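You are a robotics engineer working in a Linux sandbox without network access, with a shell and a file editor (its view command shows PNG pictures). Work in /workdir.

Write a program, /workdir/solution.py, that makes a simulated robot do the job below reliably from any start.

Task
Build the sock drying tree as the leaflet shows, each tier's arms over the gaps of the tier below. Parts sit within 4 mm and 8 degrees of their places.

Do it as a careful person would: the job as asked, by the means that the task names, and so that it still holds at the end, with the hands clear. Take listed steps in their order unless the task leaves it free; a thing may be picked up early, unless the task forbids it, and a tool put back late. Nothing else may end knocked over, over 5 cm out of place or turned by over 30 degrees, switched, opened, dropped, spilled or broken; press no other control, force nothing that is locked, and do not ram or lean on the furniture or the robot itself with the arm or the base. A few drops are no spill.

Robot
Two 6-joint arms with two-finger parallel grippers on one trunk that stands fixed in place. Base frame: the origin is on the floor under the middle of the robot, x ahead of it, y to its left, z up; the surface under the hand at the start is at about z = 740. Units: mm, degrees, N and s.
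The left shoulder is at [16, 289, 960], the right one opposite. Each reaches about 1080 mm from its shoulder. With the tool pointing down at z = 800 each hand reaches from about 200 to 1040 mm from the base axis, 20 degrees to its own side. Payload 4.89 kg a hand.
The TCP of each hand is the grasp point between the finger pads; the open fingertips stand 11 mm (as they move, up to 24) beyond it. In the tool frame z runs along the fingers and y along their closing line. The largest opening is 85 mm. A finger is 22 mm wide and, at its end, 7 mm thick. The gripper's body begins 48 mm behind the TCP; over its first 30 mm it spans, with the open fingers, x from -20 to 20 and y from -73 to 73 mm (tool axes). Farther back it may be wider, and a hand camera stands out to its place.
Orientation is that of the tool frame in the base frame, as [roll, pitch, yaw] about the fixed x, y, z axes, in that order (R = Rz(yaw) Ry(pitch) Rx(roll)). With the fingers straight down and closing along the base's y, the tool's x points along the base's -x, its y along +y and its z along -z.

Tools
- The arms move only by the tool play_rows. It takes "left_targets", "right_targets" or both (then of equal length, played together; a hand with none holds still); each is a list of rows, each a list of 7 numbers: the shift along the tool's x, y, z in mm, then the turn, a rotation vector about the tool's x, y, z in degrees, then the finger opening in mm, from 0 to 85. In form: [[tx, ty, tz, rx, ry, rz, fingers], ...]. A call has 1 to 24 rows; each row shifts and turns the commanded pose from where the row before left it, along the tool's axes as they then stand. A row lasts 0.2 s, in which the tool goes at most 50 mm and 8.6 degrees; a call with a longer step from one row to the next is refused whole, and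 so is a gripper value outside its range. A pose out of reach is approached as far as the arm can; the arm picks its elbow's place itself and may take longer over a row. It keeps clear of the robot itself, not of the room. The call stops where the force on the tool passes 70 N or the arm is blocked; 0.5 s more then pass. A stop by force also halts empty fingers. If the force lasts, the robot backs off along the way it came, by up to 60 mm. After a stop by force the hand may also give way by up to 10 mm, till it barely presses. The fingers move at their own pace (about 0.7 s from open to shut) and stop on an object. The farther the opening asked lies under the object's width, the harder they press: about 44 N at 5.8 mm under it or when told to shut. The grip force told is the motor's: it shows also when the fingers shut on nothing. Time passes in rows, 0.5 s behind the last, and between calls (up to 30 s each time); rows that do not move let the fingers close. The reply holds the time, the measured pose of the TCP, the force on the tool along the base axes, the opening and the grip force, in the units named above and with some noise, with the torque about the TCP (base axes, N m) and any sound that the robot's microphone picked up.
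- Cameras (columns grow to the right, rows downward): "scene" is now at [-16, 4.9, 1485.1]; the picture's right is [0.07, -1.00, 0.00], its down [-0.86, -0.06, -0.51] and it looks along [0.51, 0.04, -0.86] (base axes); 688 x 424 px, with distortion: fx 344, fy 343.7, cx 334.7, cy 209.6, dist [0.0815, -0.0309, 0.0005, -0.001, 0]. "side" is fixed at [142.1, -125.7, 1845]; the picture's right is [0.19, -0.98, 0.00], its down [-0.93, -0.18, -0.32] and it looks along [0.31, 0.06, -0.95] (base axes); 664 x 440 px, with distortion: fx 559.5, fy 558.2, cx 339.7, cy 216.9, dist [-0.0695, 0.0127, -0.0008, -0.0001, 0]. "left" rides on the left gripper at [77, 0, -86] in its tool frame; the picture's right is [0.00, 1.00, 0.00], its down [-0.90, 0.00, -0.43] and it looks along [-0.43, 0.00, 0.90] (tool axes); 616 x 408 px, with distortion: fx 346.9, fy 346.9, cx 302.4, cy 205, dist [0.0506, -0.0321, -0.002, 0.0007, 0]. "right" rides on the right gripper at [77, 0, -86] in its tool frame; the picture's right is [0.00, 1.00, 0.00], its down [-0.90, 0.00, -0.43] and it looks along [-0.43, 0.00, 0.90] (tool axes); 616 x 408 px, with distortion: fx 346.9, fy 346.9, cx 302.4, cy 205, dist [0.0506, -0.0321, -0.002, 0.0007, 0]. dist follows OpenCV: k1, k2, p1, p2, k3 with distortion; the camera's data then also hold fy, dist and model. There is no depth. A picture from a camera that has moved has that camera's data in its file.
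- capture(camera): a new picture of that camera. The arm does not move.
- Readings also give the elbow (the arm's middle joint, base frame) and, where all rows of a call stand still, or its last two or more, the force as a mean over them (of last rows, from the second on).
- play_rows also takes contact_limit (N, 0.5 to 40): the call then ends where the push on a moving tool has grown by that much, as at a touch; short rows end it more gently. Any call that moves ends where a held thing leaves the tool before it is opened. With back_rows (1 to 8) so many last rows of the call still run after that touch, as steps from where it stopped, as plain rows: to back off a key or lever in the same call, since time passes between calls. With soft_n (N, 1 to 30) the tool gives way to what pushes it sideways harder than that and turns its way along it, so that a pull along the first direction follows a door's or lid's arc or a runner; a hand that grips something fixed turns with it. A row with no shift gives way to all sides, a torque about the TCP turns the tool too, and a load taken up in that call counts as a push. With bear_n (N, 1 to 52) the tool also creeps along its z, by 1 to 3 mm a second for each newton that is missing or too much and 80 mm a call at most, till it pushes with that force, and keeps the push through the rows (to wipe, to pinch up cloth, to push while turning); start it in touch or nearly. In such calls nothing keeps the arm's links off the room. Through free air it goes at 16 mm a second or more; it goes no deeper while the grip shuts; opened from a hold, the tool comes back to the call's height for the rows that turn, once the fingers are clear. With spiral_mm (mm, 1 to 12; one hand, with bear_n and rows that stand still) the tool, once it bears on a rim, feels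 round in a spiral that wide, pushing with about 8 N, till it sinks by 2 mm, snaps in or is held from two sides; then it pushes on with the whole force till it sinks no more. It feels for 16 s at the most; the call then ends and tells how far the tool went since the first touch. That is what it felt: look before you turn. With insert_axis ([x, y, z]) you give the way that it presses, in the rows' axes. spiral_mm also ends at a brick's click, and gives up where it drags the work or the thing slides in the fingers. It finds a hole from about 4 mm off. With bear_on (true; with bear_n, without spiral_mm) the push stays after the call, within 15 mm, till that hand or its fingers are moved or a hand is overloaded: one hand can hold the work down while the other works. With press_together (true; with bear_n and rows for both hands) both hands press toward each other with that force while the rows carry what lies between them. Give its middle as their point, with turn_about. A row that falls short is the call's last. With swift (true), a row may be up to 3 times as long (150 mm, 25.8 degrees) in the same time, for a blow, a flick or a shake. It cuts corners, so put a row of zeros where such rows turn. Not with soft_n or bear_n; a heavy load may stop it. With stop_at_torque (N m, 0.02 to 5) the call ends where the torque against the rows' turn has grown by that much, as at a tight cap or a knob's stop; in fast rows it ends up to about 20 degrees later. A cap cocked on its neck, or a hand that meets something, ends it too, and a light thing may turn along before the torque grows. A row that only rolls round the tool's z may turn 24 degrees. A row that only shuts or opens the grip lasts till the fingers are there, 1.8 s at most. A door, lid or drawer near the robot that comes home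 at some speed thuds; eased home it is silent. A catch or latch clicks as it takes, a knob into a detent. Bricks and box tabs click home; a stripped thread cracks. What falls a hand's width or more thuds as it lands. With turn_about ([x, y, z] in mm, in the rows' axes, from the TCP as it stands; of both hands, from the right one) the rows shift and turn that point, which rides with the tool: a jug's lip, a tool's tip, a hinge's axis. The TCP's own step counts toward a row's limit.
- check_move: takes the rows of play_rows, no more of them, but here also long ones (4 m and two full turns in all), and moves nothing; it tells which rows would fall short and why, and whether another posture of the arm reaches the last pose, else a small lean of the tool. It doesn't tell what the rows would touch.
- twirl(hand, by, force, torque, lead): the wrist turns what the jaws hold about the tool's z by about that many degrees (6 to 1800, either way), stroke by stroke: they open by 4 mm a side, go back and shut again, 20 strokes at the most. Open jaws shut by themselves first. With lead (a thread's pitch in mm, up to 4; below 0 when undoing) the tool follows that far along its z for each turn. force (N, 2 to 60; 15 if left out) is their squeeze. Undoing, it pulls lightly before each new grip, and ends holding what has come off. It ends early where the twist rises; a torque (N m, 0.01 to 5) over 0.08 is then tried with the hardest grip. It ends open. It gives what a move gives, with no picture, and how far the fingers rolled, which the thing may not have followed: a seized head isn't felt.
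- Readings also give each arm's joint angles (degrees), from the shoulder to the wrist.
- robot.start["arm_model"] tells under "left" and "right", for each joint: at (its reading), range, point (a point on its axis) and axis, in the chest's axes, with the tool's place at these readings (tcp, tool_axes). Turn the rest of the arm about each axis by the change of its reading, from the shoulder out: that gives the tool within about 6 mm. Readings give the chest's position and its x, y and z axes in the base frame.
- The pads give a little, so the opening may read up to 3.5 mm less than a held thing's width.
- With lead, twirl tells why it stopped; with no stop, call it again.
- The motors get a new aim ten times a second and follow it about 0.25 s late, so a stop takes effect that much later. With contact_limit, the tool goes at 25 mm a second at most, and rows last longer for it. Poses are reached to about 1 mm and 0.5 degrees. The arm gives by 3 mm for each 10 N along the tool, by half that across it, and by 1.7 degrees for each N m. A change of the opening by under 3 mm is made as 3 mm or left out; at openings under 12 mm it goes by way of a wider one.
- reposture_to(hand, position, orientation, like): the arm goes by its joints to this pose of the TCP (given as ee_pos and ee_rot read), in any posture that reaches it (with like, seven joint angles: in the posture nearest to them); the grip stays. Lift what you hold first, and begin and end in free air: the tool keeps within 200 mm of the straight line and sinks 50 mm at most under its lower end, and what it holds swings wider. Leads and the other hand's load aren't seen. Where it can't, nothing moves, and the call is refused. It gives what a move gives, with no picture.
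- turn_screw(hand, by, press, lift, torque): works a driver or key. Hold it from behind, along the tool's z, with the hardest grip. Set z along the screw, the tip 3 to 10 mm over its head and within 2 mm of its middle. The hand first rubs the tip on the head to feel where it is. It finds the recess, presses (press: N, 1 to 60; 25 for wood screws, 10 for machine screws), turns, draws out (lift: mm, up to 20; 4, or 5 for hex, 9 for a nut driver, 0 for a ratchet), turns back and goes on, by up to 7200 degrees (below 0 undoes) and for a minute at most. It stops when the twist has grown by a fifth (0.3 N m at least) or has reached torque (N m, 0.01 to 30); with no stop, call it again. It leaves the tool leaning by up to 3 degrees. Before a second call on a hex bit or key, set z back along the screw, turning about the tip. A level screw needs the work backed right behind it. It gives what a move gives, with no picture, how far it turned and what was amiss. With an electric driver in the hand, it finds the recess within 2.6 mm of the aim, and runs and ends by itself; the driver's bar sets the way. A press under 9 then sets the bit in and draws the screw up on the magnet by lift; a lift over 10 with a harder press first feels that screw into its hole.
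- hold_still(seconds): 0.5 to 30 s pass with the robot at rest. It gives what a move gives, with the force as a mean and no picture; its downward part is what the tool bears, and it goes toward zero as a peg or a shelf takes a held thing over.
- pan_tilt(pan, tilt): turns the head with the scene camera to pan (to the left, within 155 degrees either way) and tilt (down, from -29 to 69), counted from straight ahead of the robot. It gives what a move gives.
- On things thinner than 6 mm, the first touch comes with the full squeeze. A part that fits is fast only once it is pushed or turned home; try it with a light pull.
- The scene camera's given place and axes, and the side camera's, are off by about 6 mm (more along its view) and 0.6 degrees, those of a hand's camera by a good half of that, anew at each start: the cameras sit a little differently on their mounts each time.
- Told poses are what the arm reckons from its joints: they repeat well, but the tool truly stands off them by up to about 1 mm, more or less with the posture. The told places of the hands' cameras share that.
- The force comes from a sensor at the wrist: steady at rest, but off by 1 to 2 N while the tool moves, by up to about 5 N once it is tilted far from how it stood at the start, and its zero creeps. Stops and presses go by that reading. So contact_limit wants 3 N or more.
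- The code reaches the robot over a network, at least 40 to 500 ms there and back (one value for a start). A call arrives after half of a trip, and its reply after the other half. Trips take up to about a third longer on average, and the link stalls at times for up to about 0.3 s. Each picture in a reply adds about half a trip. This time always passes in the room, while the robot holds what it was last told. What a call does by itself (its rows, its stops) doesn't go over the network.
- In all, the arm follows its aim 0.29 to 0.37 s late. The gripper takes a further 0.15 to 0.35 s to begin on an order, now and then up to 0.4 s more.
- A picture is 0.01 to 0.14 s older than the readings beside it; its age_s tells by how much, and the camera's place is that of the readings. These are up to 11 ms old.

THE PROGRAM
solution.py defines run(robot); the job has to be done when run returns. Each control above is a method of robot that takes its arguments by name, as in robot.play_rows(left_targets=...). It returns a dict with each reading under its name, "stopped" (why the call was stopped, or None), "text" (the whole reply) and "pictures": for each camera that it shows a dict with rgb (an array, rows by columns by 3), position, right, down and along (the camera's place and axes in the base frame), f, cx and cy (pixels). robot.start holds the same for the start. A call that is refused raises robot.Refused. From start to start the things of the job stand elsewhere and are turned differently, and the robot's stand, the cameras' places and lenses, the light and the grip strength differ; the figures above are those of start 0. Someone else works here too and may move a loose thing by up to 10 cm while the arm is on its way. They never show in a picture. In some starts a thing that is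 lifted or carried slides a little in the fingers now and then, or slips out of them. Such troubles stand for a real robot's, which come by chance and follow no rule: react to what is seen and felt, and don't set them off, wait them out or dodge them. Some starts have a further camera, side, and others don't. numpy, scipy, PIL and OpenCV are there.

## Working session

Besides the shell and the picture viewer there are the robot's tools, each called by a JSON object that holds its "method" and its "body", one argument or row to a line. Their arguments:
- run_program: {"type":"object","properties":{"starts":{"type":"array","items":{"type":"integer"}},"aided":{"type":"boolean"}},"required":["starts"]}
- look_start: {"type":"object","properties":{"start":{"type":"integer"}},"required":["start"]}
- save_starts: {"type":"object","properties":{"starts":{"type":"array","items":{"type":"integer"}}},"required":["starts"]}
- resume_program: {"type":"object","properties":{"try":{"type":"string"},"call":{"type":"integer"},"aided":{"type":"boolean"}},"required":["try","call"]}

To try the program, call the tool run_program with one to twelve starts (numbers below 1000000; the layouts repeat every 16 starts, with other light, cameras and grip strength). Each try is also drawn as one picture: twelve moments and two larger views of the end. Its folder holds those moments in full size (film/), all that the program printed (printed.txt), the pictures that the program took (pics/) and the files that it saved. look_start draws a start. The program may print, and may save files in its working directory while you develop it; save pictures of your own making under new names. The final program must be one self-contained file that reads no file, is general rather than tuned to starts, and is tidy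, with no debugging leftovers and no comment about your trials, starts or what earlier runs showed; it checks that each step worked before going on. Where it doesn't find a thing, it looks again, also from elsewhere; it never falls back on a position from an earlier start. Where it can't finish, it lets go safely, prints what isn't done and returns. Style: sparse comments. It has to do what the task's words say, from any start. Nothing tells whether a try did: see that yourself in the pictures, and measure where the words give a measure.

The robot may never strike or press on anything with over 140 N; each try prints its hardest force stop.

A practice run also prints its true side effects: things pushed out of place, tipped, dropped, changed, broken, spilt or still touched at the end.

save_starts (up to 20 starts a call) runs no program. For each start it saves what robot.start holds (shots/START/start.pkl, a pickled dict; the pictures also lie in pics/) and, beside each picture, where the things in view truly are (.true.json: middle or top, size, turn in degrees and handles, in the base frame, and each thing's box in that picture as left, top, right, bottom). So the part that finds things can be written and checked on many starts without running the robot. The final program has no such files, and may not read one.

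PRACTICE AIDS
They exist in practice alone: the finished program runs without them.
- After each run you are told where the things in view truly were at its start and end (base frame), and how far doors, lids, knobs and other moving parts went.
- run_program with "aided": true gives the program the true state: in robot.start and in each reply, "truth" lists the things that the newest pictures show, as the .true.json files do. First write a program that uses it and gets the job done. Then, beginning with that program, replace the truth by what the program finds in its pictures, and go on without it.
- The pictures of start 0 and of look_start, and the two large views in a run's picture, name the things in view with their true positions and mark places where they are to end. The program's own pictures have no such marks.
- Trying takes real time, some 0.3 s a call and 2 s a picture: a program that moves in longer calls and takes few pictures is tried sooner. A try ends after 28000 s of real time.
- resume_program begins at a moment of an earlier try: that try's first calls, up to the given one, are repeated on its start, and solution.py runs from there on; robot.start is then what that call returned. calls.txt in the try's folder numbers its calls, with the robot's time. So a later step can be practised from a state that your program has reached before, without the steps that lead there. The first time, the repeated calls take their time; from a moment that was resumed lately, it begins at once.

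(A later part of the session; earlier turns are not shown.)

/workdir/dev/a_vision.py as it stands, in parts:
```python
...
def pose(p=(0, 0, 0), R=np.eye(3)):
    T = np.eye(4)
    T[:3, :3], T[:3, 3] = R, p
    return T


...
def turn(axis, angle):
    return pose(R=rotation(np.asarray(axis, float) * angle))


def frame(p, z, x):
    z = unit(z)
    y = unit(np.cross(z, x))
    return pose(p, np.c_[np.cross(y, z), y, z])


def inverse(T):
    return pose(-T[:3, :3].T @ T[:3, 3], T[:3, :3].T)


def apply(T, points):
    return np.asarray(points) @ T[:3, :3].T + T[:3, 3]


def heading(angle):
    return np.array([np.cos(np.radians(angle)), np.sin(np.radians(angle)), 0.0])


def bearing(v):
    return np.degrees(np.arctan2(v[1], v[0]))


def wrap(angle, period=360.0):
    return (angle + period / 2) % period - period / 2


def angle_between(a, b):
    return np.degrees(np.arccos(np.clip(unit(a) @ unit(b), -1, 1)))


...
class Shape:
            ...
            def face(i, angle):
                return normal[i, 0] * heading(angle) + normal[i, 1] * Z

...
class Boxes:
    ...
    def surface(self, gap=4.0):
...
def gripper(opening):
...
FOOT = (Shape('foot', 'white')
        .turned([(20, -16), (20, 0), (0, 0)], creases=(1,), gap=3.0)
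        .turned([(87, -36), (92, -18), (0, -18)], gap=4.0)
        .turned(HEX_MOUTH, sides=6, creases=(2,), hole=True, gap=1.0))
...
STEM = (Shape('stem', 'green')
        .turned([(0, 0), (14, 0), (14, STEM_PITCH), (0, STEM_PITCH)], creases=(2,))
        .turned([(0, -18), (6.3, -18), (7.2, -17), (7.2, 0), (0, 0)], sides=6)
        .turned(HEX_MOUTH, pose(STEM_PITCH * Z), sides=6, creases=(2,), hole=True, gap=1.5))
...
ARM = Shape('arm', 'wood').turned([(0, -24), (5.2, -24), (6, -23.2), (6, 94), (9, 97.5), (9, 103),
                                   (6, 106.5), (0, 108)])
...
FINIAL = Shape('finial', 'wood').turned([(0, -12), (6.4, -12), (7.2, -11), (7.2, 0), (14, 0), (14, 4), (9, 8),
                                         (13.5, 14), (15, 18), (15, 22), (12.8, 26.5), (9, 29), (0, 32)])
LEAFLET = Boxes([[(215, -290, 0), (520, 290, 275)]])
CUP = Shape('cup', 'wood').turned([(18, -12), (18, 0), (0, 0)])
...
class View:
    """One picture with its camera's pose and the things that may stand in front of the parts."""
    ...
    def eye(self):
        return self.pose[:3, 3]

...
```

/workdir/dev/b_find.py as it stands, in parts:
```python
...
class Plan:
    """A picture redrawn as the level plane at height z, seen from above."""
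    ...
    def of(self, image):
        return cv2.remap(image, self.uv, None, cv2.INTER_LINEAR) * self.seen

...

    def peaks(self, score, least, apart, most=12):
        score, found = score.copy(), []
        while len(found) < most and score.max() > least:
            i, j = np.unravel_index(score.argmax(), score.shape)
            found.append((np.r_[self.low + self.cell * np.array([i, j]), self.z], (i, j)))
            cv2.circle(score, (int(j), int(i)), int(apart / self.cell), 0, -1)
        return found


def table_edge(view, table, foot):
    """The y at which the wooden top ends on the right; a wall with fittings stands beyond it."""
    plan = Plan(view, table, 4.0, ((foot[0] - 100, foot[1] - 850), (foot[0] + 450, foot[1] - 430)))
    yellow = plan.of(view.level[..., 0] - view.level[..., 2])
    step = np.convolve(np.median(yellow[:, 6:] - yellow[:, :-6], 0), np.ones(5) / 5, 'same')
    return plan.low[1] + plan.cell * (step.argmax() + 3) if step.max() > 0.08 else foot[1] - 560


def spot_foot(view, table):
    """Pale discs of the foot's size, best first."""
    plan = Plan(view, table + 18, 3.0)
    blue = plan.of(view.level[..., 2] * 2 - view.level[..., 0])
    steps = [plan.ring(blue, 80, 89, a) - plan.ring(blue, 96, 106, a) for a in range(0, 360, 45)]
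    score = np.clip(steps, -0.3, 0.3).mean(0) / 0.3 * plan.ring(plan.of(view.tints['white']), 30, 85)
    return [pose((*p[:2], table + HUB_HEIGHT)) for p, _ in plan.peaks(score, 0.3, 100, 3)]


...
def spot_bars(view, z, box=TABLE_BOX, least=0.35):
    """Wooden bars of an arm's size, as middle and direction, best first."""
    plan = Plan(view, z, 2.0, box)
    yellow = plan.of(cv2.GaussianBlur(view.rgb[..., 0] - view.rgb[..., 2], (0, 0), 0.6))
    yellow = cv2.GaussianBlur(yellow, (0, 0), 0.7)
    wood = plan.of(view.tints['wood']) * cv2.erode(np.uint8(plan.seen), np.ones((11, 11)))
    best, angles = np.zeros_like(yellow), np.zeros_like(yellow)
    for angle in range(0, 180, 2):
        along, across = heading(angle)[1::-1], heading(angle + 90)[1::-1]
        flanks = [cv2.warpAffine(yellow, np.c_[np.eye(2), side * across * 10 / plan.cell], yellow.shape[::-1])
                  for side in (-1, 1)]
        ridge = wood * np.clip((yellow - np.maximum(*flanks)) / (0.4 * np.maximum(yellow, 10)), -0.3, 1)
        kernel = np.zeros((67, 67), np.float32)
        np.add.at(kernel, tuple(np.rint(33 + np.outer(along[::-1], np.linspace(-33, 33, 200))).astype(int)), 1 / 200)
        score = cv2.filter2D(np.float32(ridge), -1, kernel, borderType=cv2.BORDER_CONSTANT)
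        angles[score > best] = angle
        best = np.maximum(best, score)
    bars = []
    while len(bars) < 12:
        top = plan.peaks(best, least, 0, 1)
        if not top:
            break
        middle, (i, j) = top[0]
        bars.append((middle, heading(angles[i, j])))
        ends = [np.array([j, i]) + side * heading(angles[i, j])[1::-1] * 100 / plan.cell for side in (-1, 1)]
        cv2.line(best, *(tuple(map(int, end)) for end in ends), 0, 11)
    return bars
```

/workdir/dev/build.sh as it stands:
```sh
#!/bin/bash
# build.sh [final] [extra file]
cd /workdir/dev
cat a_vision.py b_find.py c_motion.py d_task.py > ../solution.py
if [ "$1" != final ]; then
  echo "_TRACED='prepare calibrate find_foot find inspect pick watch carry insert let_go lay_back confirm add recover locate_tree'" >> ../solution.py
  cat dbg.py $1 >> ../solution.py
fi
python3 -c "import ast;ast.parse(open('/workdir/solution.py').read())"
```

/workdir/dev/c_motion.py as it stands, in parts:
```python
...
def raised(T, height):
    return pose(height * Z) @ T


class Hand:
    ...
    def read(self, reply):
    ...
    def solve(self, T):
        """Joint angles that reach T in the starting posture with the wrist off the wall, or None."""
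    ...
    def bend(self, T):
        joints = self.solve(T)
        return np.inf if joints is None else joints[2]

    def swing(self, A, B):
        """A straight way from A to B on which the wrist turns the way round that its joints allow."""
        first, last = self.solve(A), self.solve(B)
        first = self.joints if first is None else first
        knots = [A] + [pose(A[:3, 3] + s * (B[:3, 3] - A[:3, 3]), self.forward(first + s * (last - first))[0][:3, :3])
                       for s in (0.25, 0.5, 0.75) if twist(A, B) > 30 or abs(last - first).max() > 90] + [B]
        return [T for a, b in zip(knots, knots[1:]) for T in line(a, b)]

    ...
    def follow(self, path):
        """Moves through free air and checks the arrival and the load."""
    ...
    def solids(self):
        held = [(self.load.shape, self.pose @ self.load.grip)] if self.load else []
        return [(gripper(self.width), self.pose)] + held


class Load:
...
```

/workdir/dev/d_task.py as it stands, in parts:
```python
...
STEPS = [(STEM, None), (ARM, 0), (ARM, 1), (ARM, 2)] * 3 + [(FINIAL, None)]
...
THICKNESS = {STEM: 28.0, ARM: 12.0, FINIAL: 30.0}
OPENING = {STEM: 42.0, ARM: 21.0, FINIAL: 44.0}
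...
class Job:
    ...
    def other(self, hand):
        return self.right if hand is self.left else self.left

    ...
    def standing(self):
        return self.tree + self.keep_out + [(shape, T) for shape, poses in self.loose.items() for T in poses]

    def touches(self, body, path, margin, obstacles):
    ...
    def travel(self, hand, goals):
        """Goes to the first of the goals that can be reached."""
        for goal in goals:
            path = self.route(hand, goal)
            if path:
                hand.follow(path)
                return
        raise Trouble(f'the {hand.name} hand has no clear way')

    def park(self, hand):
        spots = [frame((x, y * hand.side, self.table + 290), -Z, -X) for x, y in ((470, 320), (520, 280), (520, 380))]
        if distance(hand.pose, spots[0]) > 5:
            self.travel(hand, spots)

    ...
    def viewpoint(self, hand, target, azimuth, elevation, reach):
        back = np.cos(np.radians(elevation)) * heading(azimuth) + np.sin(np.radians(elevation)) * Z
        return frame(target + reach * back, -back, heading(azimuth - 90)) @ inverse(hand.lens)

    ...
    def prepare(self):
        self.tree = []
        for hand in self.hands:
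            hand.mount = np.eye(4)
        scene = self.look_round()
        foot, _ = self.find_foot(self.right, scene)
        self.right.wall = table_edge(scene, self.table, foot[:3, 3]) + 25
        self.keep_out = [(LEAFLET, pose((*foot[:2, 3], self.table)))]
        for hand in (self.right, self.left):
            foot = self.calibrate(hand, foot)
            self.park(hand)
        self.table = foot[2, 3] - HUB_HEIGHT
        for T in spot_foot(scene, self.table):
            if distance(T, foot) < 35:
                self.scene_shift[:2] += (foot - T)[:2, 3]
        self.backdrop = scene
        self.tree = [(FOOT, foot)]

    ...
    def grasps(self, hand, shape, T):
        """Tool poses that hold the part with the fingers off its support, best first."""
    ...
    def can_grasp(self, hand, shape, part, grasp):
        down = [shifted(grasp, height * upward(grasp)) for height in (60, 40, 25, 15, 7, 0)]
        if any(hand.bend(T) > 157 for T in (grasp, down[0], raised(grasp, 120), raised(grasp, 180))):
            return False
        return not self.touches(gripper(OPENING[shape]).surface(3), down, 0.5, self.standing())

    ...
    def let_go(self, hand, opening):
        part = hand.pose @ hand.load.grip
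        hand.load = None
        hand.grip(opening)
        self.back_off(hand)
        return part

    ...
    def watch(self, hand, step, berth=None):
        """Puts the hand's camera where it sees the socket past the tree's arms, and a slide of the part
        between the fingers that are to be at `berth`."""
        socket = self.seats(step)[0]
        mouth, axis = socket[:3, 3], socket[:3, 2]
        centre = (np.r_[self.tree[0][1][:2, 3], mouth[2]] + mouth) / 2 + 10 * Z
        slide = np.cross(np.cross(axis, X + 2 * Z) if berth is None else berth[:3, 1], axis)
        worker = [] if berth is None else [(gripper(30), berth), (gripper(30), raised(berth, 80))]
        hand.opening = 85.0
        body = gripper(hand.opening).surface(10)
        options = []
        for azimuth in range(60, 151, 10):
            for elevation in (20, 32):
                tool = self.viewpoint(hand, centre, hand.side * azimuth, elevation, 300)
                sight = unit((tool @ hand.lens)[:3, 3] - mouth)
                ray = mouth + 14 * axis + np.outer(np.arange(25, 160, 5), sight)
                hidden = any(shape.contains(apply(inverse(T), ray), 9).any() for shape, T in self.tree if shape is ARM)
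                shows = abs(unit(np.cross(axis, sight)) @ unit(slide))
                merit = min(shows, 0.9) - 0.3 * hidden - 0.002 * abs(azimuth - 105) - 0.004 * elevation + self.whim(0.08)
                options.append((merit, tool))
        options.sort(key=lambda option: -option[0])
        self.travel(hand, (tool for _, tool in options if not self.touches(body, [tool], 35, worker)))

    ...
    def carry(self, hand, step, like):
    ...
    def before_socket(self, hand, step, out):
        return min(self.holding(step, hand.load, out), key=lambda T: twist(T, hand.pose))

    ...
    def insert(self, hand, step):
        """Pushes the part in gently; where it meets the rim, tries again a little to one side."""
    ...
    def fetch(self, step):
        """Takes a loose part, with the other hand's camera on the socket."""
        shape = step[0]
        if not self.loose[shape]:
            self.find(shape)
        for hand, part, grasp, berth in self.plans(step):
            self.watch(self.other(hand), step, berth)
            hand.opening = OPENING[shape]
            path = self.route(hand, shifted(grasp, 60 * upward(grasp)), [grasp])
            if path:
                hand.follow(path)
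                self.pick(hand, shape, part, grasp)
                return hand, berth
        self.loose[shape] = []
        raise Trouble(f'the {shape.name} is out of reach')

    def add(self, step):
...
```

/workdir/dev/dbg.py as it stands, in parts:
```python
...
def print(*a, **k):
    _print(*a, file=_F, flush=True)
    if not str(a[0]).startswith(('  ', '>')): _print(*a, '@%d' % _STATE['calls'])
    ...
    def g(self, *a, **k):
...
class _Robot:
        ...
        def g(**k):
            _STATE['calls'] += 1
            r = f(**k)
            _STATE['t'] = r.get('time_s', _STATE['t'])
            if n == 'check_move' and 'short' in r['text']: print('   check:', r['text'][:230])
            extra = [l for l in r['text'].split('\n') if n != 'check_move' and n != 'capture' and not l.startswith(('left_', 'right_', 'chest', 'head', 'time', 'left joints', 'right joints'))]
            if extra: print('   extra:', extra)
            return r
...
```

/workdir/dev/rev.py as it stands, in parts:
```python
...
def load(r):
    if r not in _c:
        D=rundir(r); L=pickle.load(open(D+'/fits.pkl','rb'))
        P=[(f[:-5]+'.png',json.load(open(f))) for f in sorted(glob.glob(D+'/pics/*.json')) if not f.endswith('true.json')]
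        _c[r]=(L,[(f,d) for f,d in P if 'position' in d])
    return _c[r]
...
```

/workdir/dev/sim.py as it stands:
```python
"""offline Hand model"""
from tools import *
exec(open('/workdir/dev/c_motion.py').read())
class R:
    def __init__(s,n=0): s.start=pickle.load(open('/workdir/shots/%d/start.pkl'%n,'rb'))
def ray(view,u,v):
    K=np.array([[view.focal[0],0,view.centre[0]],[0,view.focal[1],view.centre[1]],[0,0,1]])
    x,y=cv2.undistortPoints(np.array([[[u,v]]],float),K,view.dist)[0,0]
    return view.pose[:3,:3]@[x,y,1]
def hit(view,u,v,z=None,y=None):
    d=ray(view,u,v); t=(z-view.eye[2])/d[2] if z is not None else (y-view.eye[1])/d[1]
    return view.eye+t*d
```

```bash
cd /workdir/dev; cat > mock.py <<'E'
"""kinematic-only test of the planner"""
import sys,pickle,json,time
src=''.join(open('/workdir/dev/%s.py'%f).read() for f in ('a_vision','b_find','c_motion','d_task'))
exec(src)
np.set_printoptions(precision=1,suppress=True,linewidth=200)
def pic(f):
    d=json.load(open(f[:-4]+'.json')); d['rgb']=cv2.imread(f)[:,:,::-1].copy(); return d
class R:
    Refused=KeyError
    def __init__(s,n): s.start=pickle.load(open('/workdir/shots/%d/start.pkl'%n,'rb'))
def play(self,path,**o):
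    self.pose=self.aim=path[-1]; self.width=max(self.opening,self.load.width if self.load else 0)
    j=self.solve(self.pose); self.joints=self.joints if j is None else j
Hand.play=play
Hand.can_follow=lambda self,path: True
def setup(n,yaw):
    job=Job(R(n)); th=json.load(open('/workdir/shots/%d/pics/000_scene.true.json'%n))['things']
    th+=[t for t in json.load(open('/workdir/shots/%d/pics/000_left.true.json'%n))['things'] if 'stem' in t['name'] and not any(np.allclose(t['centre'],u['centre'],atol=3) for u in th)]
    f=[t for t in th if 'foot' in t['name']][0]
    foot=pose((*f['centre'][:2],776))@turn(Z,f['yaw']+yaw); job.tree=[(FOOT,foot)]
    job.right.wall=table_edge(View(pic('/workdir/shots/%d/pics/000_scene.png'%n)),740,foot[:3,3])+25
    job.keep_out=[(LEAFLET,pose((*foot[:2,3],740)))]
    for t in th:
        c=np.array(t['centre'])
        if t['name']=='wooden arm': d=-heading(wrap(t['yaw'],180)+90); job.loose[ARM].append(frame(c-42*d,d,Z))
        if 'stem' in t['name']: job.loose[STEM].append(pose((*c[:2],763))@turn(Z,t['yaw']))
        if 'finial' in t['name']: job.loose[FINIAL].append(pose((*c[:2],757)))
    job.loose[ARM].sort(key=lambda T:-T[0,3]); job.loose[STEM].sort(key=lambda T:T[0,3])
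    for h in job.hands: job.park(h)
    job.fit_top=lambda *a:None; job.look=lambda h:None
    def pick(hand,shape,part,grasp):
        hand.play([grasp]); hand.opening=0; hand.load=Load(shape,inverse(grasp)@part,THICKNESS[shape]); hand.play([raised(grasp,70)])
        job.loose[shape]=[T for T in job.loose[shape] if T is not part]; job.vacant[shape].append(part)
    job.pick=pick
    return job
def one(a):
    n,yaw=a; job=setup(n,yaw); s='%2d/%2d '%a; t=time.process_time()
    try:
      for step in STEPS:
        if not job.loose[step[0]]: s+=' (none)'; break
        hand,berth=job.fetch(step)
        if berth is None: s+=' NOBERTH'; break
        job.carry(hand,step,berth); g=hand.load.grip; tool=hand.pose
        hand.play([job.before_socket(hand,step,0)]); part=job.let_go(hand,THICKNESS[step[0]]+16); job.tree.append((step[0],part))
        o=job.other(hand); az=bearing((o.pose@o.lens)[:3,3]-part[:3,3])
        s+=' %s%d%s'%(hand.name[0] if (hand.name=='left')==(step[0] is ARM) else '',round(angle_between(g[:3,2],-Z)),'f' if g[0,2]>.1 else '')+('r%d'%np.degrees(np.arcsin(tool[2,1])) if abs(tool[2,1])>.02 else '')+'@%d'%abs(az)
    except Trouble as e: s+=' TROUBLE %s'%e
    return s+' cpu %.0f'%(time.process_time()-t)
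if __name__=='__main__':
    from multiprocessing import Pool
    cv2.setNumThreads(1)
    with Pool(2) as p:
        for s in p.imap(one,eval(sys.argv[1])): print(s,flush=True)
E
time python3 mock.py "[(n,0) for n in range(16)]"
```

```text
 0/ 0  0@80 45@73 45@153 45f@106 0@80 45@103 45@97 45@146 0@80 45@73 45r1@132 65fr2@106 12f@100 cpu 7
 1/ 0  0@90 45@63 45@153 45@96 0@110 45@146 45@103 45@97 22@90 45@63 45@132 TROUBLE the arm is out of reach cpu 23
 2/ 0  0@100 45@147 45@103 45@107 0@100 45@73 45@142 45f@106 0@100 45@147 45@103 45@107 0@100 cpu 6
 3/ 0  0@100 45@62 45@113 45@96 0@59 45@93 45@57 45@126 0@100 45@62 45@113 45@96 12f@100 cpu 6
 4/ 0  0@100 45@147 45@103 45@96 0@100 45r3@126 45@83 45@142 0@100 45@147 45@103 45@96 0@100 cpu 5
 5/ 0  0@100 45@63 45@122 45r-7@96 0@100 45@103 45@87 45@146 0@90 45@63 45@122 45r-7@96 0@100 cpu 6
 6/ 0  0@100 55f@106 65@93 65@67 0@59 65@62 55@102 55@96 0@59 55@93 55@67 65f@126 12f@100 cpu 6
 7/ 0  0@90 45@73 TROUBLE the left hand has no clear way cpu 1
 8/ 0  0@100 45@147 45@103 45@96 0@70 45@83 45@57 45f@116 0@100 45@147 45@103 45r1@96 12f@100 cpu 6
 9/ 0  0@100 45@63 45@112 45@96 0@119 45@146 45@103 45@87 0@100 45@63 45@112 45@96 12f@100 cpu 7
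10/ 0  0@100 45f@106 45@73 TROUBLE the left hand has no clear way cpu 1
11/ 0  0@90 45@63 45@122 45f@96 0@90 45@146 45@103 45@97 0@110 45@63 45@122 45f@96 0@100 cpu 7
12/ 0  0@100 45@116 45@93 45@67 0@100 45@62 45@102 45@96 0@59 45@93 45@67 45@126 0@100 cpu 7
13/ 0  0@100 55@147 45@103 45@96 0@100 45r10@136 45@83 45@142 0@70 45@103 45@96 TROUBLE the arm is out of reach cpu 21
14/ 0  0@100 45@63 45@112 45@96 0@119 45@136 45@103 45@77 0@100 45@63 45@112 45@96 12f@100 cpu 5
15/ 0  0@100 55@146 55@103 55@87 0@119 55@96 55@63 55@112 0@119 55@146 55@103 55@87 0@100 cpu 6
real	1m7.125s
user	2m3.347s
sys	0m0.528s
```

```bash
cd /workdir/dev; python3 - <<'E'
s=open('d_task.py').read()
s=s.replace("""            self.watch(self.other(hand), step, berth)
            hand.opening = OPENING[shape]
""","""            hand.opening = OPENING[shape]
""")
s=s.replace("""                hand.follow(path)
                self.pick(""","""                hand.follow(path)
                self.watch(self.other(hand), step, berth)
                self.pick(""")
open('d_task.py','w').write(s)
E
cat > /tmp/a.py <<'E'
import sys; sys.path.insert(0,'/workdir/dev')
from mock import *
for n in (1,13):
    job=setup(n,0); job.loose[ARM]=job.loose[ARM][-1:]; part=job.loose[ARM][0]; print(part[:3,3],part[:3,2],job.right.wall)
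    for hand in job.hands:
        s=''
        for g in job.grasps(hand,ARM,part):
            G=inverse(g)@part
            if G[0,2]>0: continue
            s+='%d/r%d: %s %s; '%(round(angle_between(G[:3,2],-Z)),round(np.degrees(np.arcsin(g[2,1]))),[min(999,hand.bend(raised(g,h)))//1 for h in (0,60,120,180)],job.can_grasp(hand,ARM,part,g))
        print(hand.name,s.replace('np.float64','').replace('(','').replace('.0)','')[:900])
E
python3 /tmp/a.py
```

```text
[ 277.4 -294.5  762. ] [ 0.2 -1.  -0. ] -608.0
left 45/r0: [999, 999, 999, 999] False; 55/r0: [999, 999, 999, 999] False; 45/r9: [999, 999, 999, 999] False; 45/r-9: [999, 999, 999, 999] False; 65/r0: [24, 18, 999, 999] False; 55/r9: [999, 999, 999, 999] False; 55/r-9: [999, 999, 999, 999] False; 45/r18: [999, 999, 999, 999] False; 45/r-18: [999, 999, 999, 999] False; 65/r9: [27, 22, 10, 999] False; 65/r-9: [19, 10, 999, 999] False; 78/r0: [51, 48, 43, 36] True; 55/r18: [999, 999, 999, 999] False; 55/r-18: [999, 999, 999, 999] False; 65/r18: [28, 24, 14, 999] False; 65/r-18: [9, 999, 999, 999] False; 78/r9: [52, 50, 46, 39] True; 78/r-9: [49, 46, 41, 33] True; 90/r0: [67, 65, 62, 57] True; 78/r18: [54, 51, 47, 41] True; 78/r-18: [45, 42, 37, 29] True; 90/r9: [68, 66, 63, 58] True; 90/r-9: [65, 63, 60, 55] True; 110/r0: [86, 85, 83, 80] True; 90/r18: [69, 67, 64, 60] True; 90/r-18: [63, 61, 57, 52] True; 110/r9: [87, 86, 84, 81] True; 110/r
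right 45/r0: [157, 153, 147, 140] False; 55/r0: [160, 155, 148, 140] False; 45/r9: [999, 156, 150, 142] False; 45/r-9: [152, 149, 144, 137] True; 65/r0: [999, 156, 149, 141] False; 55/r9: [999, 159, 151, 143] False; 55/r-9: [155, 150, 144, 137] True; 45/r18: [999, 159, 152, 145] False; 45/r-18: [148, 145, 140, 134] True; 65/r9: [999, 999, 153, 144] False; 65/r-9: [156, 151, 145, 138] True; 78/r0: [999, 158, 150, 142] False; 55/r18: [999, 999, 154, 145] False; 55/r-18: [149, 146, 140, 134] True; 65/r18: [999, 999, 155, 146] False; 65/r-18: [150, 146, 141, 134] True; 78/r9: [999, 999, 155, 146] False; 78/r-9: [157, 152, 146, 138] False; 90/r0: [999, 158, 151, 143] False; 78/r18: [999, 999, 157, 148] False; 78/r-18: [151, 147, 141, 134] True; 90/r9: [999, 999, 156, 148] False; 90/r-9: [157, 152, 146, 138] False; 110/r0: [160, 156, 150, 142] False; 90/r18: [999, 999, 160, 151] False; 90/r-18: [151
[ 375.  -301.8  762. ] [ 0.2 -1.  -0. ] -674.0
left 45/r0: [999, 999, 999, 999] False; 55/r0: [999, 999, 999, 999] False; 45/r9: [999, 999, 999, 999] False; 45/r-9: [999, 999, 999, 999] False; 65/r0: [999, 999, 999, 999] False; 55/r9: [999, 999, 999, 999] False; 55/r-9: [999, 999, 999, 999] False; 45/r18: [999, 999, 999, 999] False; 45/r-18: [999, 999, 999, 999] False; 65/r9: [999, 999, 999, 999] False; 65/r-9: [999, 999, 999, 999] False; 78/r0: [36, 32, 25, 11] True; 55/r18: [999, 999, 999, 999] False; 55/r-18: [999, 999, 999, 999] False; 65/r18: [999, 999, 999, 999] False; 65/r-18: [999, 999, 999, 999] False; 78/r9: [39, 36, 31, 20] True; 78/r-9: [31, 27, 18, 999] False; 90/r0: [56, 54, 50, 44] True; 78/r18: [42, 39, 34, 26] True; 78/r-18: [24, 19, 999, 999] False; 90/r9: [58, 56, 53, 47] True; 90/r-9: [53, 50, 46, 40] True; 110/r0: [77, 76, 74, 71] True; 90/r18: [60, 58, 55, 50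] True; 90/r-18: [49, 47, 42, 35] True; 110/r9: [79, 78, 76
right 45/r0: [141, 139, 135, 129] True; 55/r0: [144, 141, 137, 131] True; 45/r9: [146, 143, 139, 133] True; 45/r-9: [137, 134, 131, 125] True; 65/r0: [147, 144, 139, 132] True; 55/r9: [150, 147, 142, 135] True; 55/r-9: [139, 136, 132, 126] True; 45/r18: [149, 147, 142, 137] True; 45/r-18: [132, 130, 126, 121] True; 65/r9: [153, 150, 144, 137] True; 65/r-9: [141, 138, 133, 127] True; 78/r0: [149, 145, 140, 134] True; 55/r18: [155, 151, 146, 140] True; 55/r-18: [133, 131, 127, 122] True; 65/r18: [159, 155, 149, 142] False; 65/r-18: [135, 132, 127, 122] True; 78/r9: [156, 152, 146, 139] True; 78/r-9: [142, 139, 134, 128] True; 90/r0: [150, 146, 141, 135] True; 78/r18: [999, 159, 153, 145] False; 78/r-18: [136, 133, 128, 122] True; 90/r9: [157, 153, 147, 141] False; 90/r-9: [143, 140, 135, 129] True; 110/r0: [148, 145, 141, 135] True; 90/r18: [999, 160, 154, 147] False; 90/r-18: [136, 133, 129, 12
```

```bash
cd /workdir/dev; time python3 mock.py "[(n,y) for n in range(16) for y in (0,25,60)]" | cut -c1-170 | grep -E "TROUBLE|NOB|none|[6-9][0-9]f|78|90@|110@| [lr][0-9]"
```

```text
 0/ 0  0@80 45@73 45@153 45f@106 0@80 45@103 45@97 45@146 0@80 45@73 45r1@132 65fr2@106 12f@100 cpu 6
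 0/60  0@80 45@73 45@153 45f@106 0@80 45@103 45@97 45@146 0@80 45@73 45r1@132 65fr2@106 12f@100 cpu 5
 1/ 0  0@90 45@63 45@153 45@96 0@110 45@146 45@103 45@97 22@90 45@63 45@132 TROUBLE the arm is out of reach cpu 24
 1/25  0@100 45@62 45@92 45@96 0@59 45@93 45@57 45f@136 22@100 45@62 45@113 TROUBLE the arm is out of reach cpu 22
 1/60  0@90 45@63 45@153 45@96 0@110 45@146 45@103 45@97 22@90 45@63 45@132 TROUBLE the arm is out of reach cpu 24
 6/ 0  0@100 55f@106 65@93 65@67 0@59 65@62 55@102 55@96 0@59 55@93 55@67 65f@126 12f@100 cpu 7
 6/60  0@100 55f@106 65@93 65@67 0@59 65@62 55@102 55@96 0@59 55@93 55@67 65f@126 12f@100 cpu 7
 7/ 0  0@90 45@73 TROUBLE the left hand has no clear way cpu 1
 7/60  0@90 45@73 TROUBLE the left hand has no clear way cpu 1
10/ 0  0@100 45f@106 45@73 TROUBLE the left hand has no clear way cpu 2
10/60  0@100 45f@106 45@73 TROUBLE the left hand has no clear way cpu 1
13/ 0  0@100 55@147 45@103 45@96 0@100 45r10@136 45@83 45@142 0@70 45@103 45@96 TROUBLE the arm is out of reach cpu 22
13/25  0@100 55@63 45@112 45@96 0@100 45@136 45@103 45@77 0@130 45@63 45@112 TROUBLE the arm is out of reach cpu 23
13/60  0@100 55@147 45@103 45@96 0@100 45r10@136 45@83 45@142 0@70 45@103 45@96 TROUBLE the arm is out of reach cpu 22
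14/25  0@90 45@73 TROUBLE the left hand has no clear way cpu 1
real	3m11.782s
user	6m15.089s
sys	0m1.135s
```

```bash
cd /workdir/dev; cat > /tmp/a.py <<'E'
import sys; sys.path.insert(0,'/workdir/dev')
import mock
from mock import *
r0=Job.route; log=[]
def route(self,hand,goal,then=()):
    p=r0(self,hand,goal,then)
    if p is None:
        why='solve' if hand.solve(goal) is None else ''
        low=max(hand.aim[2,3],goal[2,3]); w=[]
        if not why:
          for h in low+np.arange(0,260,35):
            A,B=(raised(T,h-T[2,3]) for T in (hand.aim,goal))
            if hand.solve(B) is None: w.append('S'); continue
            body=gripper(hand.opening).surface(10); ac=hand.swing(A,B)
            w.append(''.join(getattr(o[0],'name','B')[0] if o[0] is not LEAFLET else 'L' for o in self.standing()+self.other(hand).solids() if self.touches(body,ac,22,[o])) or '-')
        log.append((hand.name,hand.aim[:3,3],goal[:3,3],why,w))
    return p
Job.route=route
for a in ((1,0),(13,0),(7,0),(10,0)):
    log.clear(); print(one(a)[-60:],len(log)); [print('  ',*l) for l in log[-2:]]
E
python3 /tmp/a.py
```

```text
97 22@90 45@63 45@132 TROUBLE the arm is out of reach cpu 24 4
   left [441.3 126.3 911.5] [202.1  93.9 911.5] solve []
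   left [222.3  82.3 944.1] [270.1 142.7 911.5] solve []
142 0@70 45@103 45@96 TROUBLE the arm is out of reach cpu 21 0
/ 0  0@90 45@73 TROUBLE the left hand has no clear way cpu 1 2
   left [554.6 193.6 911.6] [375.6 192.7 911.6] solve []
   left [554.6 193.6 911.6] [338.  148.1 911.6] solve []
0 45f@106 45@73 TROUBLE the left hand has no clear way cpu 2 2
   left [558.4 182.5 912. ] [357.5 160.3 912. ] solve []
   left [558.4 182.5 912. ] [340.8 136.7 912. ] solve []
```

```bash
cd /workdir/dev; python3 - <<'E'
s=open('b_find.py').read()
s=s.replace("def spot_foot(",'''def spot_leaflet(view, table, foot):
    """The middle of the leaflet's lower edge behind the foot, with x pointing away from its face."""
    plan = Plan(view, table, 4.0, (foot[:2] + (100, -420), foot[:2] + (520, 420)))
    blue = plan.of(view.level[..., 2] * 2 - view.level[..., 0])
    best, found = 0.0, pose((foot[0] + 250, foot[1], table))
    for angle in range(-24, 25, 3):
        behind, before = (cv2.warpAffine(blue, np.c_[np.eye(2), side * 2 * heading(angle)[1::-1]], blue.shape[::-1],
                                         borderMode=cv2.BORDER_REPLICATE) for side in (-1, 1))
        score = plan.along(np.clip(behind - before, -0.1, 0.25), angle + 90, 420)
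        if score.max() > max(best, 0.1):
            best, found = score.max(), pose(plan.peaks(score, 0, 0, 1)[0][0]) @ turn(Z, angle)
    return found


def spot_foot(''')
s=s.replace("    def peaks(self",'''    def along(self, image, angle, length):
        n = int(length / 2 / self.cell)
        kernel = np.zeros((2 * n + 1, 2 * n + 1), np.float32)
        np.add.at(kernel, tuple(np.rint(n + np.outer(heading(angle)[:2], np.linspace(-n, n, 6 * n))).astype(int)), 1)
        return cv2.filter2D(np.float32(image), -1, kernel / kernel.sum(), borderType=cv2.BORDER_CONSTANT)

    def peaks(self''')
s=s.replace("""        kernel = np.zeros((67, 67), np.float32)
        np.add.at(kernel, tuple(np.rint(33 + np.outer(along[::-1], np.linspace(-33, 33, 200))).astype(int)), 1 / 200)
        score = cv2.filter2D(np.float32(ridge), -1, kernel, borderType=cv2.BORDER_CONSTANT)
""","""        score = plan.along(ridge, angle, 132)
""")
s=s.replace("along, across = heading(angle)[1::-1], heading(angle + 90)[1::-1]","across = heading(angle + 90)[1::-1]")
open('b_find.py','w').write(s)
s=open('a_vision.py').read()
s=s.replace("LEAFLET = Boxes([[(215, -290, 0), (520, 290, 275)]])","LEAFLET = Boxes([[(-5, -225, 0), (200, 225, 120)], [(25, -225, 120), (200, 225, 275)]])")
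open('a_vision.py','w').write(s)
s=open('d_task.py').read()
s=s.replace("[(LEAFLET, pose((*foot[:2, 3], self.table)))]","[(LEAFLET, spot_leaflet(scene, self.table, foot[:3, 3]))]")
s=s.replace("""            for elevation in (20, 32):
                tool = self.viewpoint(hand, centre, hand.side * azimuth, elevation, 300)""","""            for elevation, reach in ((20, 290), (32, 290), (20, 335), (20, 380)):
                tool = self.viewpoint(hand, centre, hand.side * azimuth, elevation, reach)""")
s=s.replace("merit = min(shows, 0.9) - 0.3 * hidden","merit = min(shows, 0.9) * 290 / reach - 0.3 * hidden")
open('d_task.py','w').write(s)
s=open('mock.py').read()
s=s.replace("job.keep_out=[(LEAFLET,pose((*foot[:2,3],740)))]","job.keep_out=[(LEAFLET,spot_leaflet(View(pic('/workdir/shots/%d/pics/000_scene.png'%n)),740,foot[:3,3]))]")
open('mock.py','w').write(s)
E
cat > /tmp/a.py <<'E'
import sys; sys.path.insert(0,'/workdir/dev')
from sim import *
ims=[]
for n in range(16):
    th=json.load(open('../shots/%d/pics/000_scene.true.json'%n))['things']
    foot=np.array([t['centre'] for t in th if 'foot' in t['name']][0]); v=View(pic('../shots/%d/pics/000_scene.png'%n))
    T=spot_leaflet(v,740,foot)
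    print(n,(T[:3,3]-foot).round(),round(bearing(T[:3,0])),[(apply(inverse(T),t['centre']).round(),t['yaw']+90) for t in th if 'leaflet' in t['name']])
E
python3 /tmp/a.py;  time python3 mock.py "[(n,y) for n in range(16) for y in (0,25)]" | cut -c1-170 | grep -E "TROUBLE|NOB|none|[6-9][0-9]f|78|90@|110@| [lr][0-9]"
```

```text
0 [260.  24. -18.] 0 [(array([ 95.,  -9., 133.]), 0.0)]
1 [356.  56. -18.] -18 [(array([ 90.,   9., 133.]), -18.0)]
2 [260.  96. -18.] -21 [(array([ 67., -13., 133.]), -19.0)]
3 [320. -24. -18.] 0 [(array([ 67.,   3., 133.]), 0.0)]
4 [260.  -8. -18.] -15 []
5 [272.  68. -18.] -18 [(array([ 77.,  -1., 133.]), -18.0)]
6 [276. -12. -18.] 0 [(array([ 99.,   1., 133.]), 0.0)]
7 [248. -48. -18.] -12 []
8 [312. -28. -18.] 12 [(array([ 77.,   4., 133.]), 12.0)]
9 [224. -40. -18.] -9 [(array([ 87.,   6., 133.]), -9.0)]
10 [272.  76. -18.] 0 [(array([ 81.,  -5., 133.]), -2.0)]
11 [240. -24. -18.] -12 []
12 [264.  28. -18.] 9 [(array([ 94.,  -8., 133.]), 8.0)]
13 [332. -84. -18.] -15 []
14 [188. -84. -18.] -3 [(array([100.,   9., 133.]), -3.0)]
15 [304.  80. -18.] 3 []
 0/ 0  0@80 45@73 45@153 45f@106 0@80 45@103 45@76 45@146 0@80 45@73 45r1@132 65fr2@106 12f@100 cpu 6
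 0/25  0@100 45@62 45@153 45@96 0@100 45@93 45@78 45@126 0@100 45@62 45r1@102 65r-2@96 12f@100 cpu 6
 6/ 0  0@100 55f@106 65@93 65@67 0@59 65@62 55@113 55@96 0@59 55@93 55@67 65f@126 12f@100 cpu 6
real	1m40.684s
user	3m16.594s
sys	0m1.154s
```

```bash
cd /workdir/dev; sed -i 's/LEAFLET = Boxes(.*/LEAFLET = Boxes([[(-30, -225, 0), (200, 225, 120)], [(15, -225, 120), (200, 225, 275)]])/' a_vision.py; ./build.sh
```

```text
(no output)
```

{"method": "run_program", "body": {
  "starts": [0,1,6,10,13,15]
}}

```text
start 0: the program ran to its end; ended at 691 s after 346 calls; force stops 0; side effects: none; picture: runs/014_start0/film.png
truly, at the start (base frame, mm): drying tree foot middle [413.0, 2.0, 758.0], turned 89.0 degrees; tree stem middle [482.0, 235.0, 784.0], turned -76.0 degrees; wooden arm middle [275.0, -251.0, 762.0], turned 177.0 degrees; wooden arm middle [308.0, -253.0, 762.0], turned -3.0 degrees; wooden arm middle [340.0, -254.0, 762.0], turned -3.0 degrees; tree stem middle [390.0, 327.0, 784.0], turned -36.0 degrees; wooden arm middle [372.0, -256.0, 762.0], turned -3.0 degrees; wooden arm middle [403.0, -258.0, 762.0], turned -3.0 degrees; wooden arm middle [434.0, -259.0, 762.0], turned 177.0 degrees; tree stem middle [298.0, 223.0, 784.0], turned -106.0 degrees; wooden arm middle [467.0, -261.0, 762.0], turned -3.0 degrees; wooden arm middle [499.0, -262.0, 762.0], turned -3.0 degrees; wooden arm middle [530.0, -264.0, 762.0], turned 177.0 degrees; wooden finial middle [278.0, 340.0, 767.0], turned -86.0 degrees; drying tree leaflet middle [768.0, 17.0, 873.0], turned -90.0 degrees; grey dowel tray middle [403.0, -260.0, 751.0], turned -93.0 degrees
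truly, at the end (base frame, mm): drying tree foot middle [413.0, 2.0, 758.0], turned 89.0 degrees; tree stem middle [420.0, -2.0, 917.0], turned -32.0 degrees; wooden arm middle [471.0, -33.0, 955.0], turned -167.0 degrees; wooden arm middle [354.0, -30.0, 955.0], turned 36.0 degrees; wooden arm middle [415.0, 70.0, 955.0], turned -75.0 degrees; tree stem middle [420.0, 6.0, 857.0], turned 27.0 degrees; wooden arm middle [473.0, 33.0, 895.0], turned -137.0 degrees; wooden arm middle [410.0, -66.0, 895.0], turned 104.0 degrees; wooden arm middle [356.0, 39.0, 895.0], turned -16.0 degrees; tree stem middle [420.0, -2.0, 797.0], turned -32.0 degrees; wooden arm middle [415.0, 70.0, 835.0], turned -76.0 degrees; wooden arm middle [471.0, -34.0, 835.0], turned 165.0 degrees; wooden arm middle [353.0, -30.0, 835.0], turned 45.0 degrees; wooden finial middle [413.0, 2.0, 966.0], turned -61.0 degrees; grey dowel tray middle [399.0, -259.0, 751.0], turned -93.0 degrees; grey stem tray middle [387.0, 282.0, 751.0], turned -86.0 degrees
END t=691 calls=346 cpu=127 @346

start 1: the program ran to its end; ended at 774 s after 355 calls; force stops 0; side effects: none; picture: runs/014_start1/film.png
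truly, at the start (base frame, mm): drying tree foot middle [344.0, -7.0, 758.0], turned 82.0 degrees; tree stem middle [513.0, 278.0, 784.0], turned -80.0 degrees; wooden arm middle [284.0, -336.0, 762.0], turned -171.0 degrees; wooden arm middle [316.0, -331.0, 762.0], turned 9.0 degrees; wooden arm middle [348.0, -326.0, 762.0], turned 9.0 degrees; tree stem middle [427.0, 376.0, 784.0], turned -40.0 degrees; wooden arm middle [380.0, -321.0, 762.0], turned 9.0 degrees; wooden arm middle [411.0, -315.0, 762.0], turned 9.0 degrees; wooden arm middle [442.0, -310.0, 762.0], turned -171.0 degrees; tree stem middle [328.0, 277.0, 784.0], turned -110.0 degrees; wooden arm middle [474.0, -305.0, 762.0], turned 9.0 degrees; wooden arm middle [506.0, -300.0, 762.0], turned 9.0 degrees; wooden arm middle [536.0, -295.0, 762.0], turned -171.0 degrees; wooden finial middle [315.0, 395.0, 767.0], turned -90.0 degrees; drying tree leaflet middle [788.0, 30.0, 873.0], turned -108.0 degrees; grey dowel tray middle [411.0, -317.0, 751.0], turned -81.0 degrees
truly, at the end (base frame, mm): drying tree foot middle [344.0, -7.0, 758.0], turned 82.0 degrees; tree stem middle [351.0, -12.0, 917.0], turned -39.0 degrees; wooden arm middle [355.0, 60.0, 956.0], turned -69.0 degrees; wooden arm middle [397.0, -49.0, 955.0], turned 147.0 degrees; wooden arm middle [281.0, -31.0, 955.0], turned 37.0 degrees; tree stem middle [343.0, -15.0, 857.0], turned -98.0 degrees; wooden arm middle [335.0, -73.0, 895.0], turned 90.0 degrees; wooden arm middle [291.0, 36.0, 895.0], turned -22.0 degrees; wooden arm middle [407.0, 19.0, 895.0], turned -142.0 degrees; tree stem middle [350.0, -12.0, 797.0], turned -38.0 degrees; wooden arm middle [353.0, 61.0, 835.0], turned -114.0 degrees; wooden arm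 middle [397.0, -48.0, 835.0], turned 126.0 degrees; wooden arm middle [281.0, -32.0, 835.0], turned 38.0 degrees; wooden finial middle [345.0, -6.0, 966.0], turned -90.0 degrees; grey stem tray middle [421.0, 331.0, 751.0], turned -90.0 degrees; grey dowel tray middle [410.0, -318.0, 751.0], turned -81.0 degrees
END t=774 calls=355 cpu=131 @355

start 6: the program ran to its end; ended at 781 s after 350 calls; force stops 0; side effects: none; picture: runs/014_start6/film.png
truly, at the start (base frame, mm): drying tree foot middle [447.0, 66.0, 758.0], turned 109.0 degrees; tree stem middle [528.0, 363.0, 784.0], turned -78.0 degrees; wooden arm middle [337.0, -256.0, 762.0], turned -176.0 degrees; wooden arm middle [370.0, -253.0, 762.0], turned 4.0 degrees; wooden arm middle [402.0, -251.0, 762.0], turned 4.0 degrees; tree stem middle [439.0, 457.0, 784.0], turned -38.0 degrees; wooden arm middle [434.0, -248.0, 762.0], turned 4.0 degrees; wooden arm middle [466.0, -246.0, 762.0], turned 4.0 degrees; wooden arm middle [497.0, -244.0, 762.0], turned -176.0 degrees; tree stem middle [344.0, 356.0, 784.0], turned -108.0 degrees; wooden arm middle [530.0, -241.0, 762.0], turned 4.0 degrees; wooden arm middle [561.0, -239.0, 762.0], turned 4.0 degrees; wooden arm middle [592.0, -236.0, 762.0], turned -176.0 degrees; wooden finial middle [327.0, 474.0, 767.0], turned -88.0 degrees; drying tree leaflet middle [822.0, 55.0, 873.0], turned -90.0 degrees; grey stem tray middle [434.0, 412.0, 751.0], turned -88.0 degrees
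truly, at the end (base frame, mm): drying tree foot middle [447.0, 66.0, 758.0], turned 109.0 degrees; tree stem middle [455.0, 63.0, 917.0], turned -16.0 degrees; wooden arm middle [512.0, 47.0, 955.0], turned -179.0 degrees; wooden arm middle [398.0, 19.0, 955.0], turned 60.0 degrees; wooden arm middle [430.0, 132.0, 955.0], turned -60.0 degrees; tree stem middle [449.0, 58.0, 857.0], turned -72.0 degrees; wooden arm middle [468.0, 1.0, 895.0], turned 117.0 degrees; wooden arm middle [380.0, 80.0, 895.0], turned 0.0 degrees; wooden arm middle [492.0, 116.0, 895.0], turned -116.0 degrees; tree stem middle [441.0, 59.0, 797.0], turned -132.0 degrees; wooden arm middle [513.0, 51.0, 835.0], turned -176.0 degrees; wooden arm middle [401.0, 15.0, 835.0], turned 54.0 degrees; wooden arm middle [426.0, 130.0, 835.0], turned -56.0 degrees; wooden finial middle [327.0, 474.0, 767.0], turned -88.0 degrees; grey dowel tray middle [465.0, -248.0, 751.0], turned -86.0 degrees; grey stem tray middle [434.0, 412.0, 751.0], turned -88.0 degrees
Setback: the finial is not where it was. @325
Setback: the right hand has no clear way. @332
Setback: the right hand has no clear way. @335
Setback: the right hand has no clear way. @338
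Setback: the right hand has no clear way. @341
Setback: the right hand has no clear way. @344
Setback: the right hand has no clear way. @347
Setback: the right hand has no clear way. @350
GAVE UP too many setbacks @350
END t=781 calls=350 cpu=169 @350

start 10: the program ran to its end; ended at 763 s after 376 calls; force stops 0; side effects: none; picture: runs/014_start10/film.png
truly, at the start (base frame, mm): drying tree foot middle [485.0, 35.0, 758.0], turned 32.0 degrees; tree stem middle [541.0, 262.0, 784.0], turned -88.0 degrees; wooden arm middle [341.0, -279.0, 762.0], turned -175.0 degrees; wooden arm middle [374.0, -276.0, 762.0], turned 5.0 degrees; wooden arm middle [406.0, -273.0, 762.0], turned 5.0 degrees; tree stem middle [471.0, 371.0, 784.0], turned -48.0 degrees; wooden arm middle [437.0, -270.0, 762.0], turned 5.0 degrees; wooden arm middle [469.0, -267.0, 762.0], turned 5.0 degrees; wooden arm middle [500.0, -264.0, 762.0], turned -175.0 degrees; tree stem middle [359.0, 289.0, 784.0], turned -118.0 degrees; wooden arm middle [533.0, -261.0, 762.0], turned 5.0 degrees; wooden arm middle [565.0, -258.0, 762.0], turned 5.0 degrees; wooden arm middle [596.0, -255.0, 762.0], turned -175.0 degrees; wooden finial middle [363.0, 407.0, 767.0], turned -98.0 degrees; grey dowel tray middle [469.0, -269.0, 751.0], turned -85.0 degrees; drying tree leaflet middle [838.0, 106.0, 873.0], turned -92.0 degrees
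truly, at the end (base frame, mm): drying tree foot middle [485.0, 35.0, 758.0], turned 32.0 degrees; tree stem middle [492.0, 32.0, 917.0], turned -27.0 degrees; wooden arm middle [482.0, 103.0, 955.0], turned -103.0 degrees; wooden arm middle [545.0, 4.0, 955.0], turned 136.0 degrees; wooden arm middle [428.0, -1.0, 955.0], turned 16.0 degrees; tree stem middle [485.0, 27.0, 857.0], turned -91.0 degrees; wooden arm middle [425.0, 3.0, 835.0], turned 12.0 degrees; wooden arm middle [487.0, 103.0, 835.0], turned -108.0 degrees; wooden arm middle [484.0, -33.0, 895.0], turned 73.0 degrees; tree stem middle [478.0, 31.0, 797.0], turned -152.0 degrees; wooden arm middle [427.0, 70.0, 895.0], turned -47.0 degrees; wooden arm middle [544.0, 68.0, 895.0], turned -167.0 degrees; wooden arm middle [543.0, 0.0, 835.0], turned 135.0 degrees; wooden finial middle [485.0, 35.0, 966.0], turned -94.0 degrees; grey stem tray middle [458.0, 328.0, 751.0], turned -98.0 degrees; grey dowel tray middle [474.0, -269.0, 751.0], turned -85.0 degrees
END t=763 calls=376 cpu=153 @376

start 13: the program ran to its end; ended at 705 s after 346 calls; force stops 0; side effects: none; picture: runs/014_start13/film.png
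truly, at the start (base frame, mm): drying tree foot middle [453.0, -33.0, 758.0], turned -20.0 degrees; tree stem middle [593.0, 204.0, 784.0], turned -75.0 degrees; wooden arm middle [383.0, -343.0, 762.0], turned -169.0 degrees; wooden arm middle [416.0, -337.0, 762.0], turned 11.0 degrees; wooden arm middle [447.0, -331.0, 762.0], turned 11.0 degrees; tree stem middle [500.0, 294.0, 784.0], turned -35.0 degrees; wooden arm middle [479.0, -325.0, 762.0], turned 11.0 degrees; wooden arm middle [510.0, -319.0, 762.0], turned 11.0 degrees; wooden arm middle [541.0, -314.0, 762.0], turned -169.0 degrees; tree stem middle [409.0, 189.0, 784.0], turned -105.0 degrees; wooden arm middle [573.0, -308.0, 762.0], turned 11.0 degrees; wooden arm middle [605.0, -302.0, 762.0], turned 11.0 degrees; wooden arm middle [635.0, -296.0, 762.0], turned -169.0 degrees; wooden finial middle [387.0, 305.0, 767.0], turned -85.0 degrees; grey dowel tray middle [510.0, -321.0, 751.0], turned -79.0 degrees; grey stem tray middle [497.0, 249.0, 751.0], turned -85.0 degrees
truly, at the end (base frame, mm): drying tree foot middle [453.0, -33.0, 758.0], turned -20.0 degrees; tree stem middle [454.0, -41.0, 917.0], turned -83.0 degrees; wooden arm middle [461.0, -101.0, 955.0], turned 114.0 degrees; wooden arm middle [390.0, -7.0, 955.0], turned -39.0 degrees; wooden arm middle [507.0, 8.0, 955.0], turned -159.0 degrees; tree stem middle [460.0, -37.0, 857.0], turned -22.0 degrees; wooden arm middle [515.0, -59.0, 895.0], turned 141.0 degrees; wooden arm middle [399.0, -75.0, 895.0], turned 54.0 degrees; wooden arm middle [444.0, 34.0, 895.0], turned -91.0 degrees; tree stem middle [454.0, -42.0, 797.0], turned -81.0 degrees; wooden arm middle [505.0, 9.0, 835.0], turned -157.0 degrees; wooden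 arm middle [463.0, -101.0, 835.0], turned 83.0 degrees; wooden arm middle [389.0, -9.0, 835.0], turned -37.0 degrees; wooden finial middle [453.0, -34.0, 966.0], turned -59.0 degrees; grey dowel tray middle [515.0, -320.0, 751.0], turned -80.0 degrees; grey stem tray middle [497.0, 249.0, 751.0], turned -85.0 degrees
END t=704 calls=346 cpu=120 @346

start 15: the program ran to its end; ended at 739 s after 352 calls; force stops 0; side effects: none; picture: runs/014_start15/film.png
truly, at the start (base frame, mm): drying tree foot middle [603.0, 46.0, 758.0], turned -49.0 degrees; tree stem middle [752.0, 320.0, 784.0], turned -76.0 degrees; wooden arm middle [529.0, -288.0, 762.0], turned -177.0 degrees; wooden arm middle [562.0, -286.0, 762.0], turned 3.0 degrees; wooden arm middle [594.0, -285.0, 762.0], turned 3.0 degrees; tree stem middle [659.0, 411.0, 784.0], turned -36.0 degrees; wooden arm middle [626.0, -283.0, 762.0], turned 3.0 degrees; wooden arm middle [658.0, -281.0, 762.0], turned 3.0 degrees; wooden arm middle [689.0, -280.0, 762.0], turned -177.0 degrees; tree stem middle [568.0, 306.0, 784.0], turned -106.0 degrees; wooden arm middle [722.0, -278.0, 762.0], turned 3.0 degrees; wooden arm middle [754.0, -276.0, 762.0], turned 3.0 degrees; wooden arm middle [784.0, -275.0, 762.0], turned -177.0 degrees; wooden finial middle [547.0, 422.0, 767.0], turned -86.0 degrees; grey dowel tray middle [657.0, -283.0, 751.0], turned -87.0 degrees; grey stem tray middle [657.0, 365.0, 751.0], turned -86.0 degrees
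truly, at the end (base frame, mm): drying tree foot middle [603.0, 46.0, 758.0], turned -49.0 degrees; tree stem middle [601.0, 39.0, 917.0], turned -108.0 degrees; wooden arm middle [582.0, -18.0, 955.0], turned 89.0 degrees; wooden arm middle [558.0, 97.0, 955.0], turned -64.0 degrees; wooden arm middle [579.0, -17.0, 835.0], turned 53.0 degrees; tree stem middle [609.0, 40.0, 857.0], turned -50.0 degrees; wooden arm middle [560.0, 99.0, 835.0], turned -67.0 degrees; wooden arm middle [670.0, 61.0, 955.0], turned 176.0 degrees; wooden arm middle [647.0, -5.0, 895.0], turned 147.0 degrees; tree stem middle [600.0, 39.0, 797.0], turned -110.0 degrees; wooden arm middle [536.0, 35.0, 895.0], turned -6.0 degrees; wooden arm middle [626.0, 111.0, 895.0], turned -126.0 degrees; wooden arm middle [670.0, 58.0, 835.0], turned -154.0 degrees; wooden finial middle [603.0, 47.0, 966.0], turned -86.0 degrees; grey stem tray middle [657.0, 365.0, 751.0], turned -86.0 degrees; grey dowel tray middle [655.0, -283.0, 751.0], turned -87.0 degrees
END t=739 calls=352 cpu=148 @352
```

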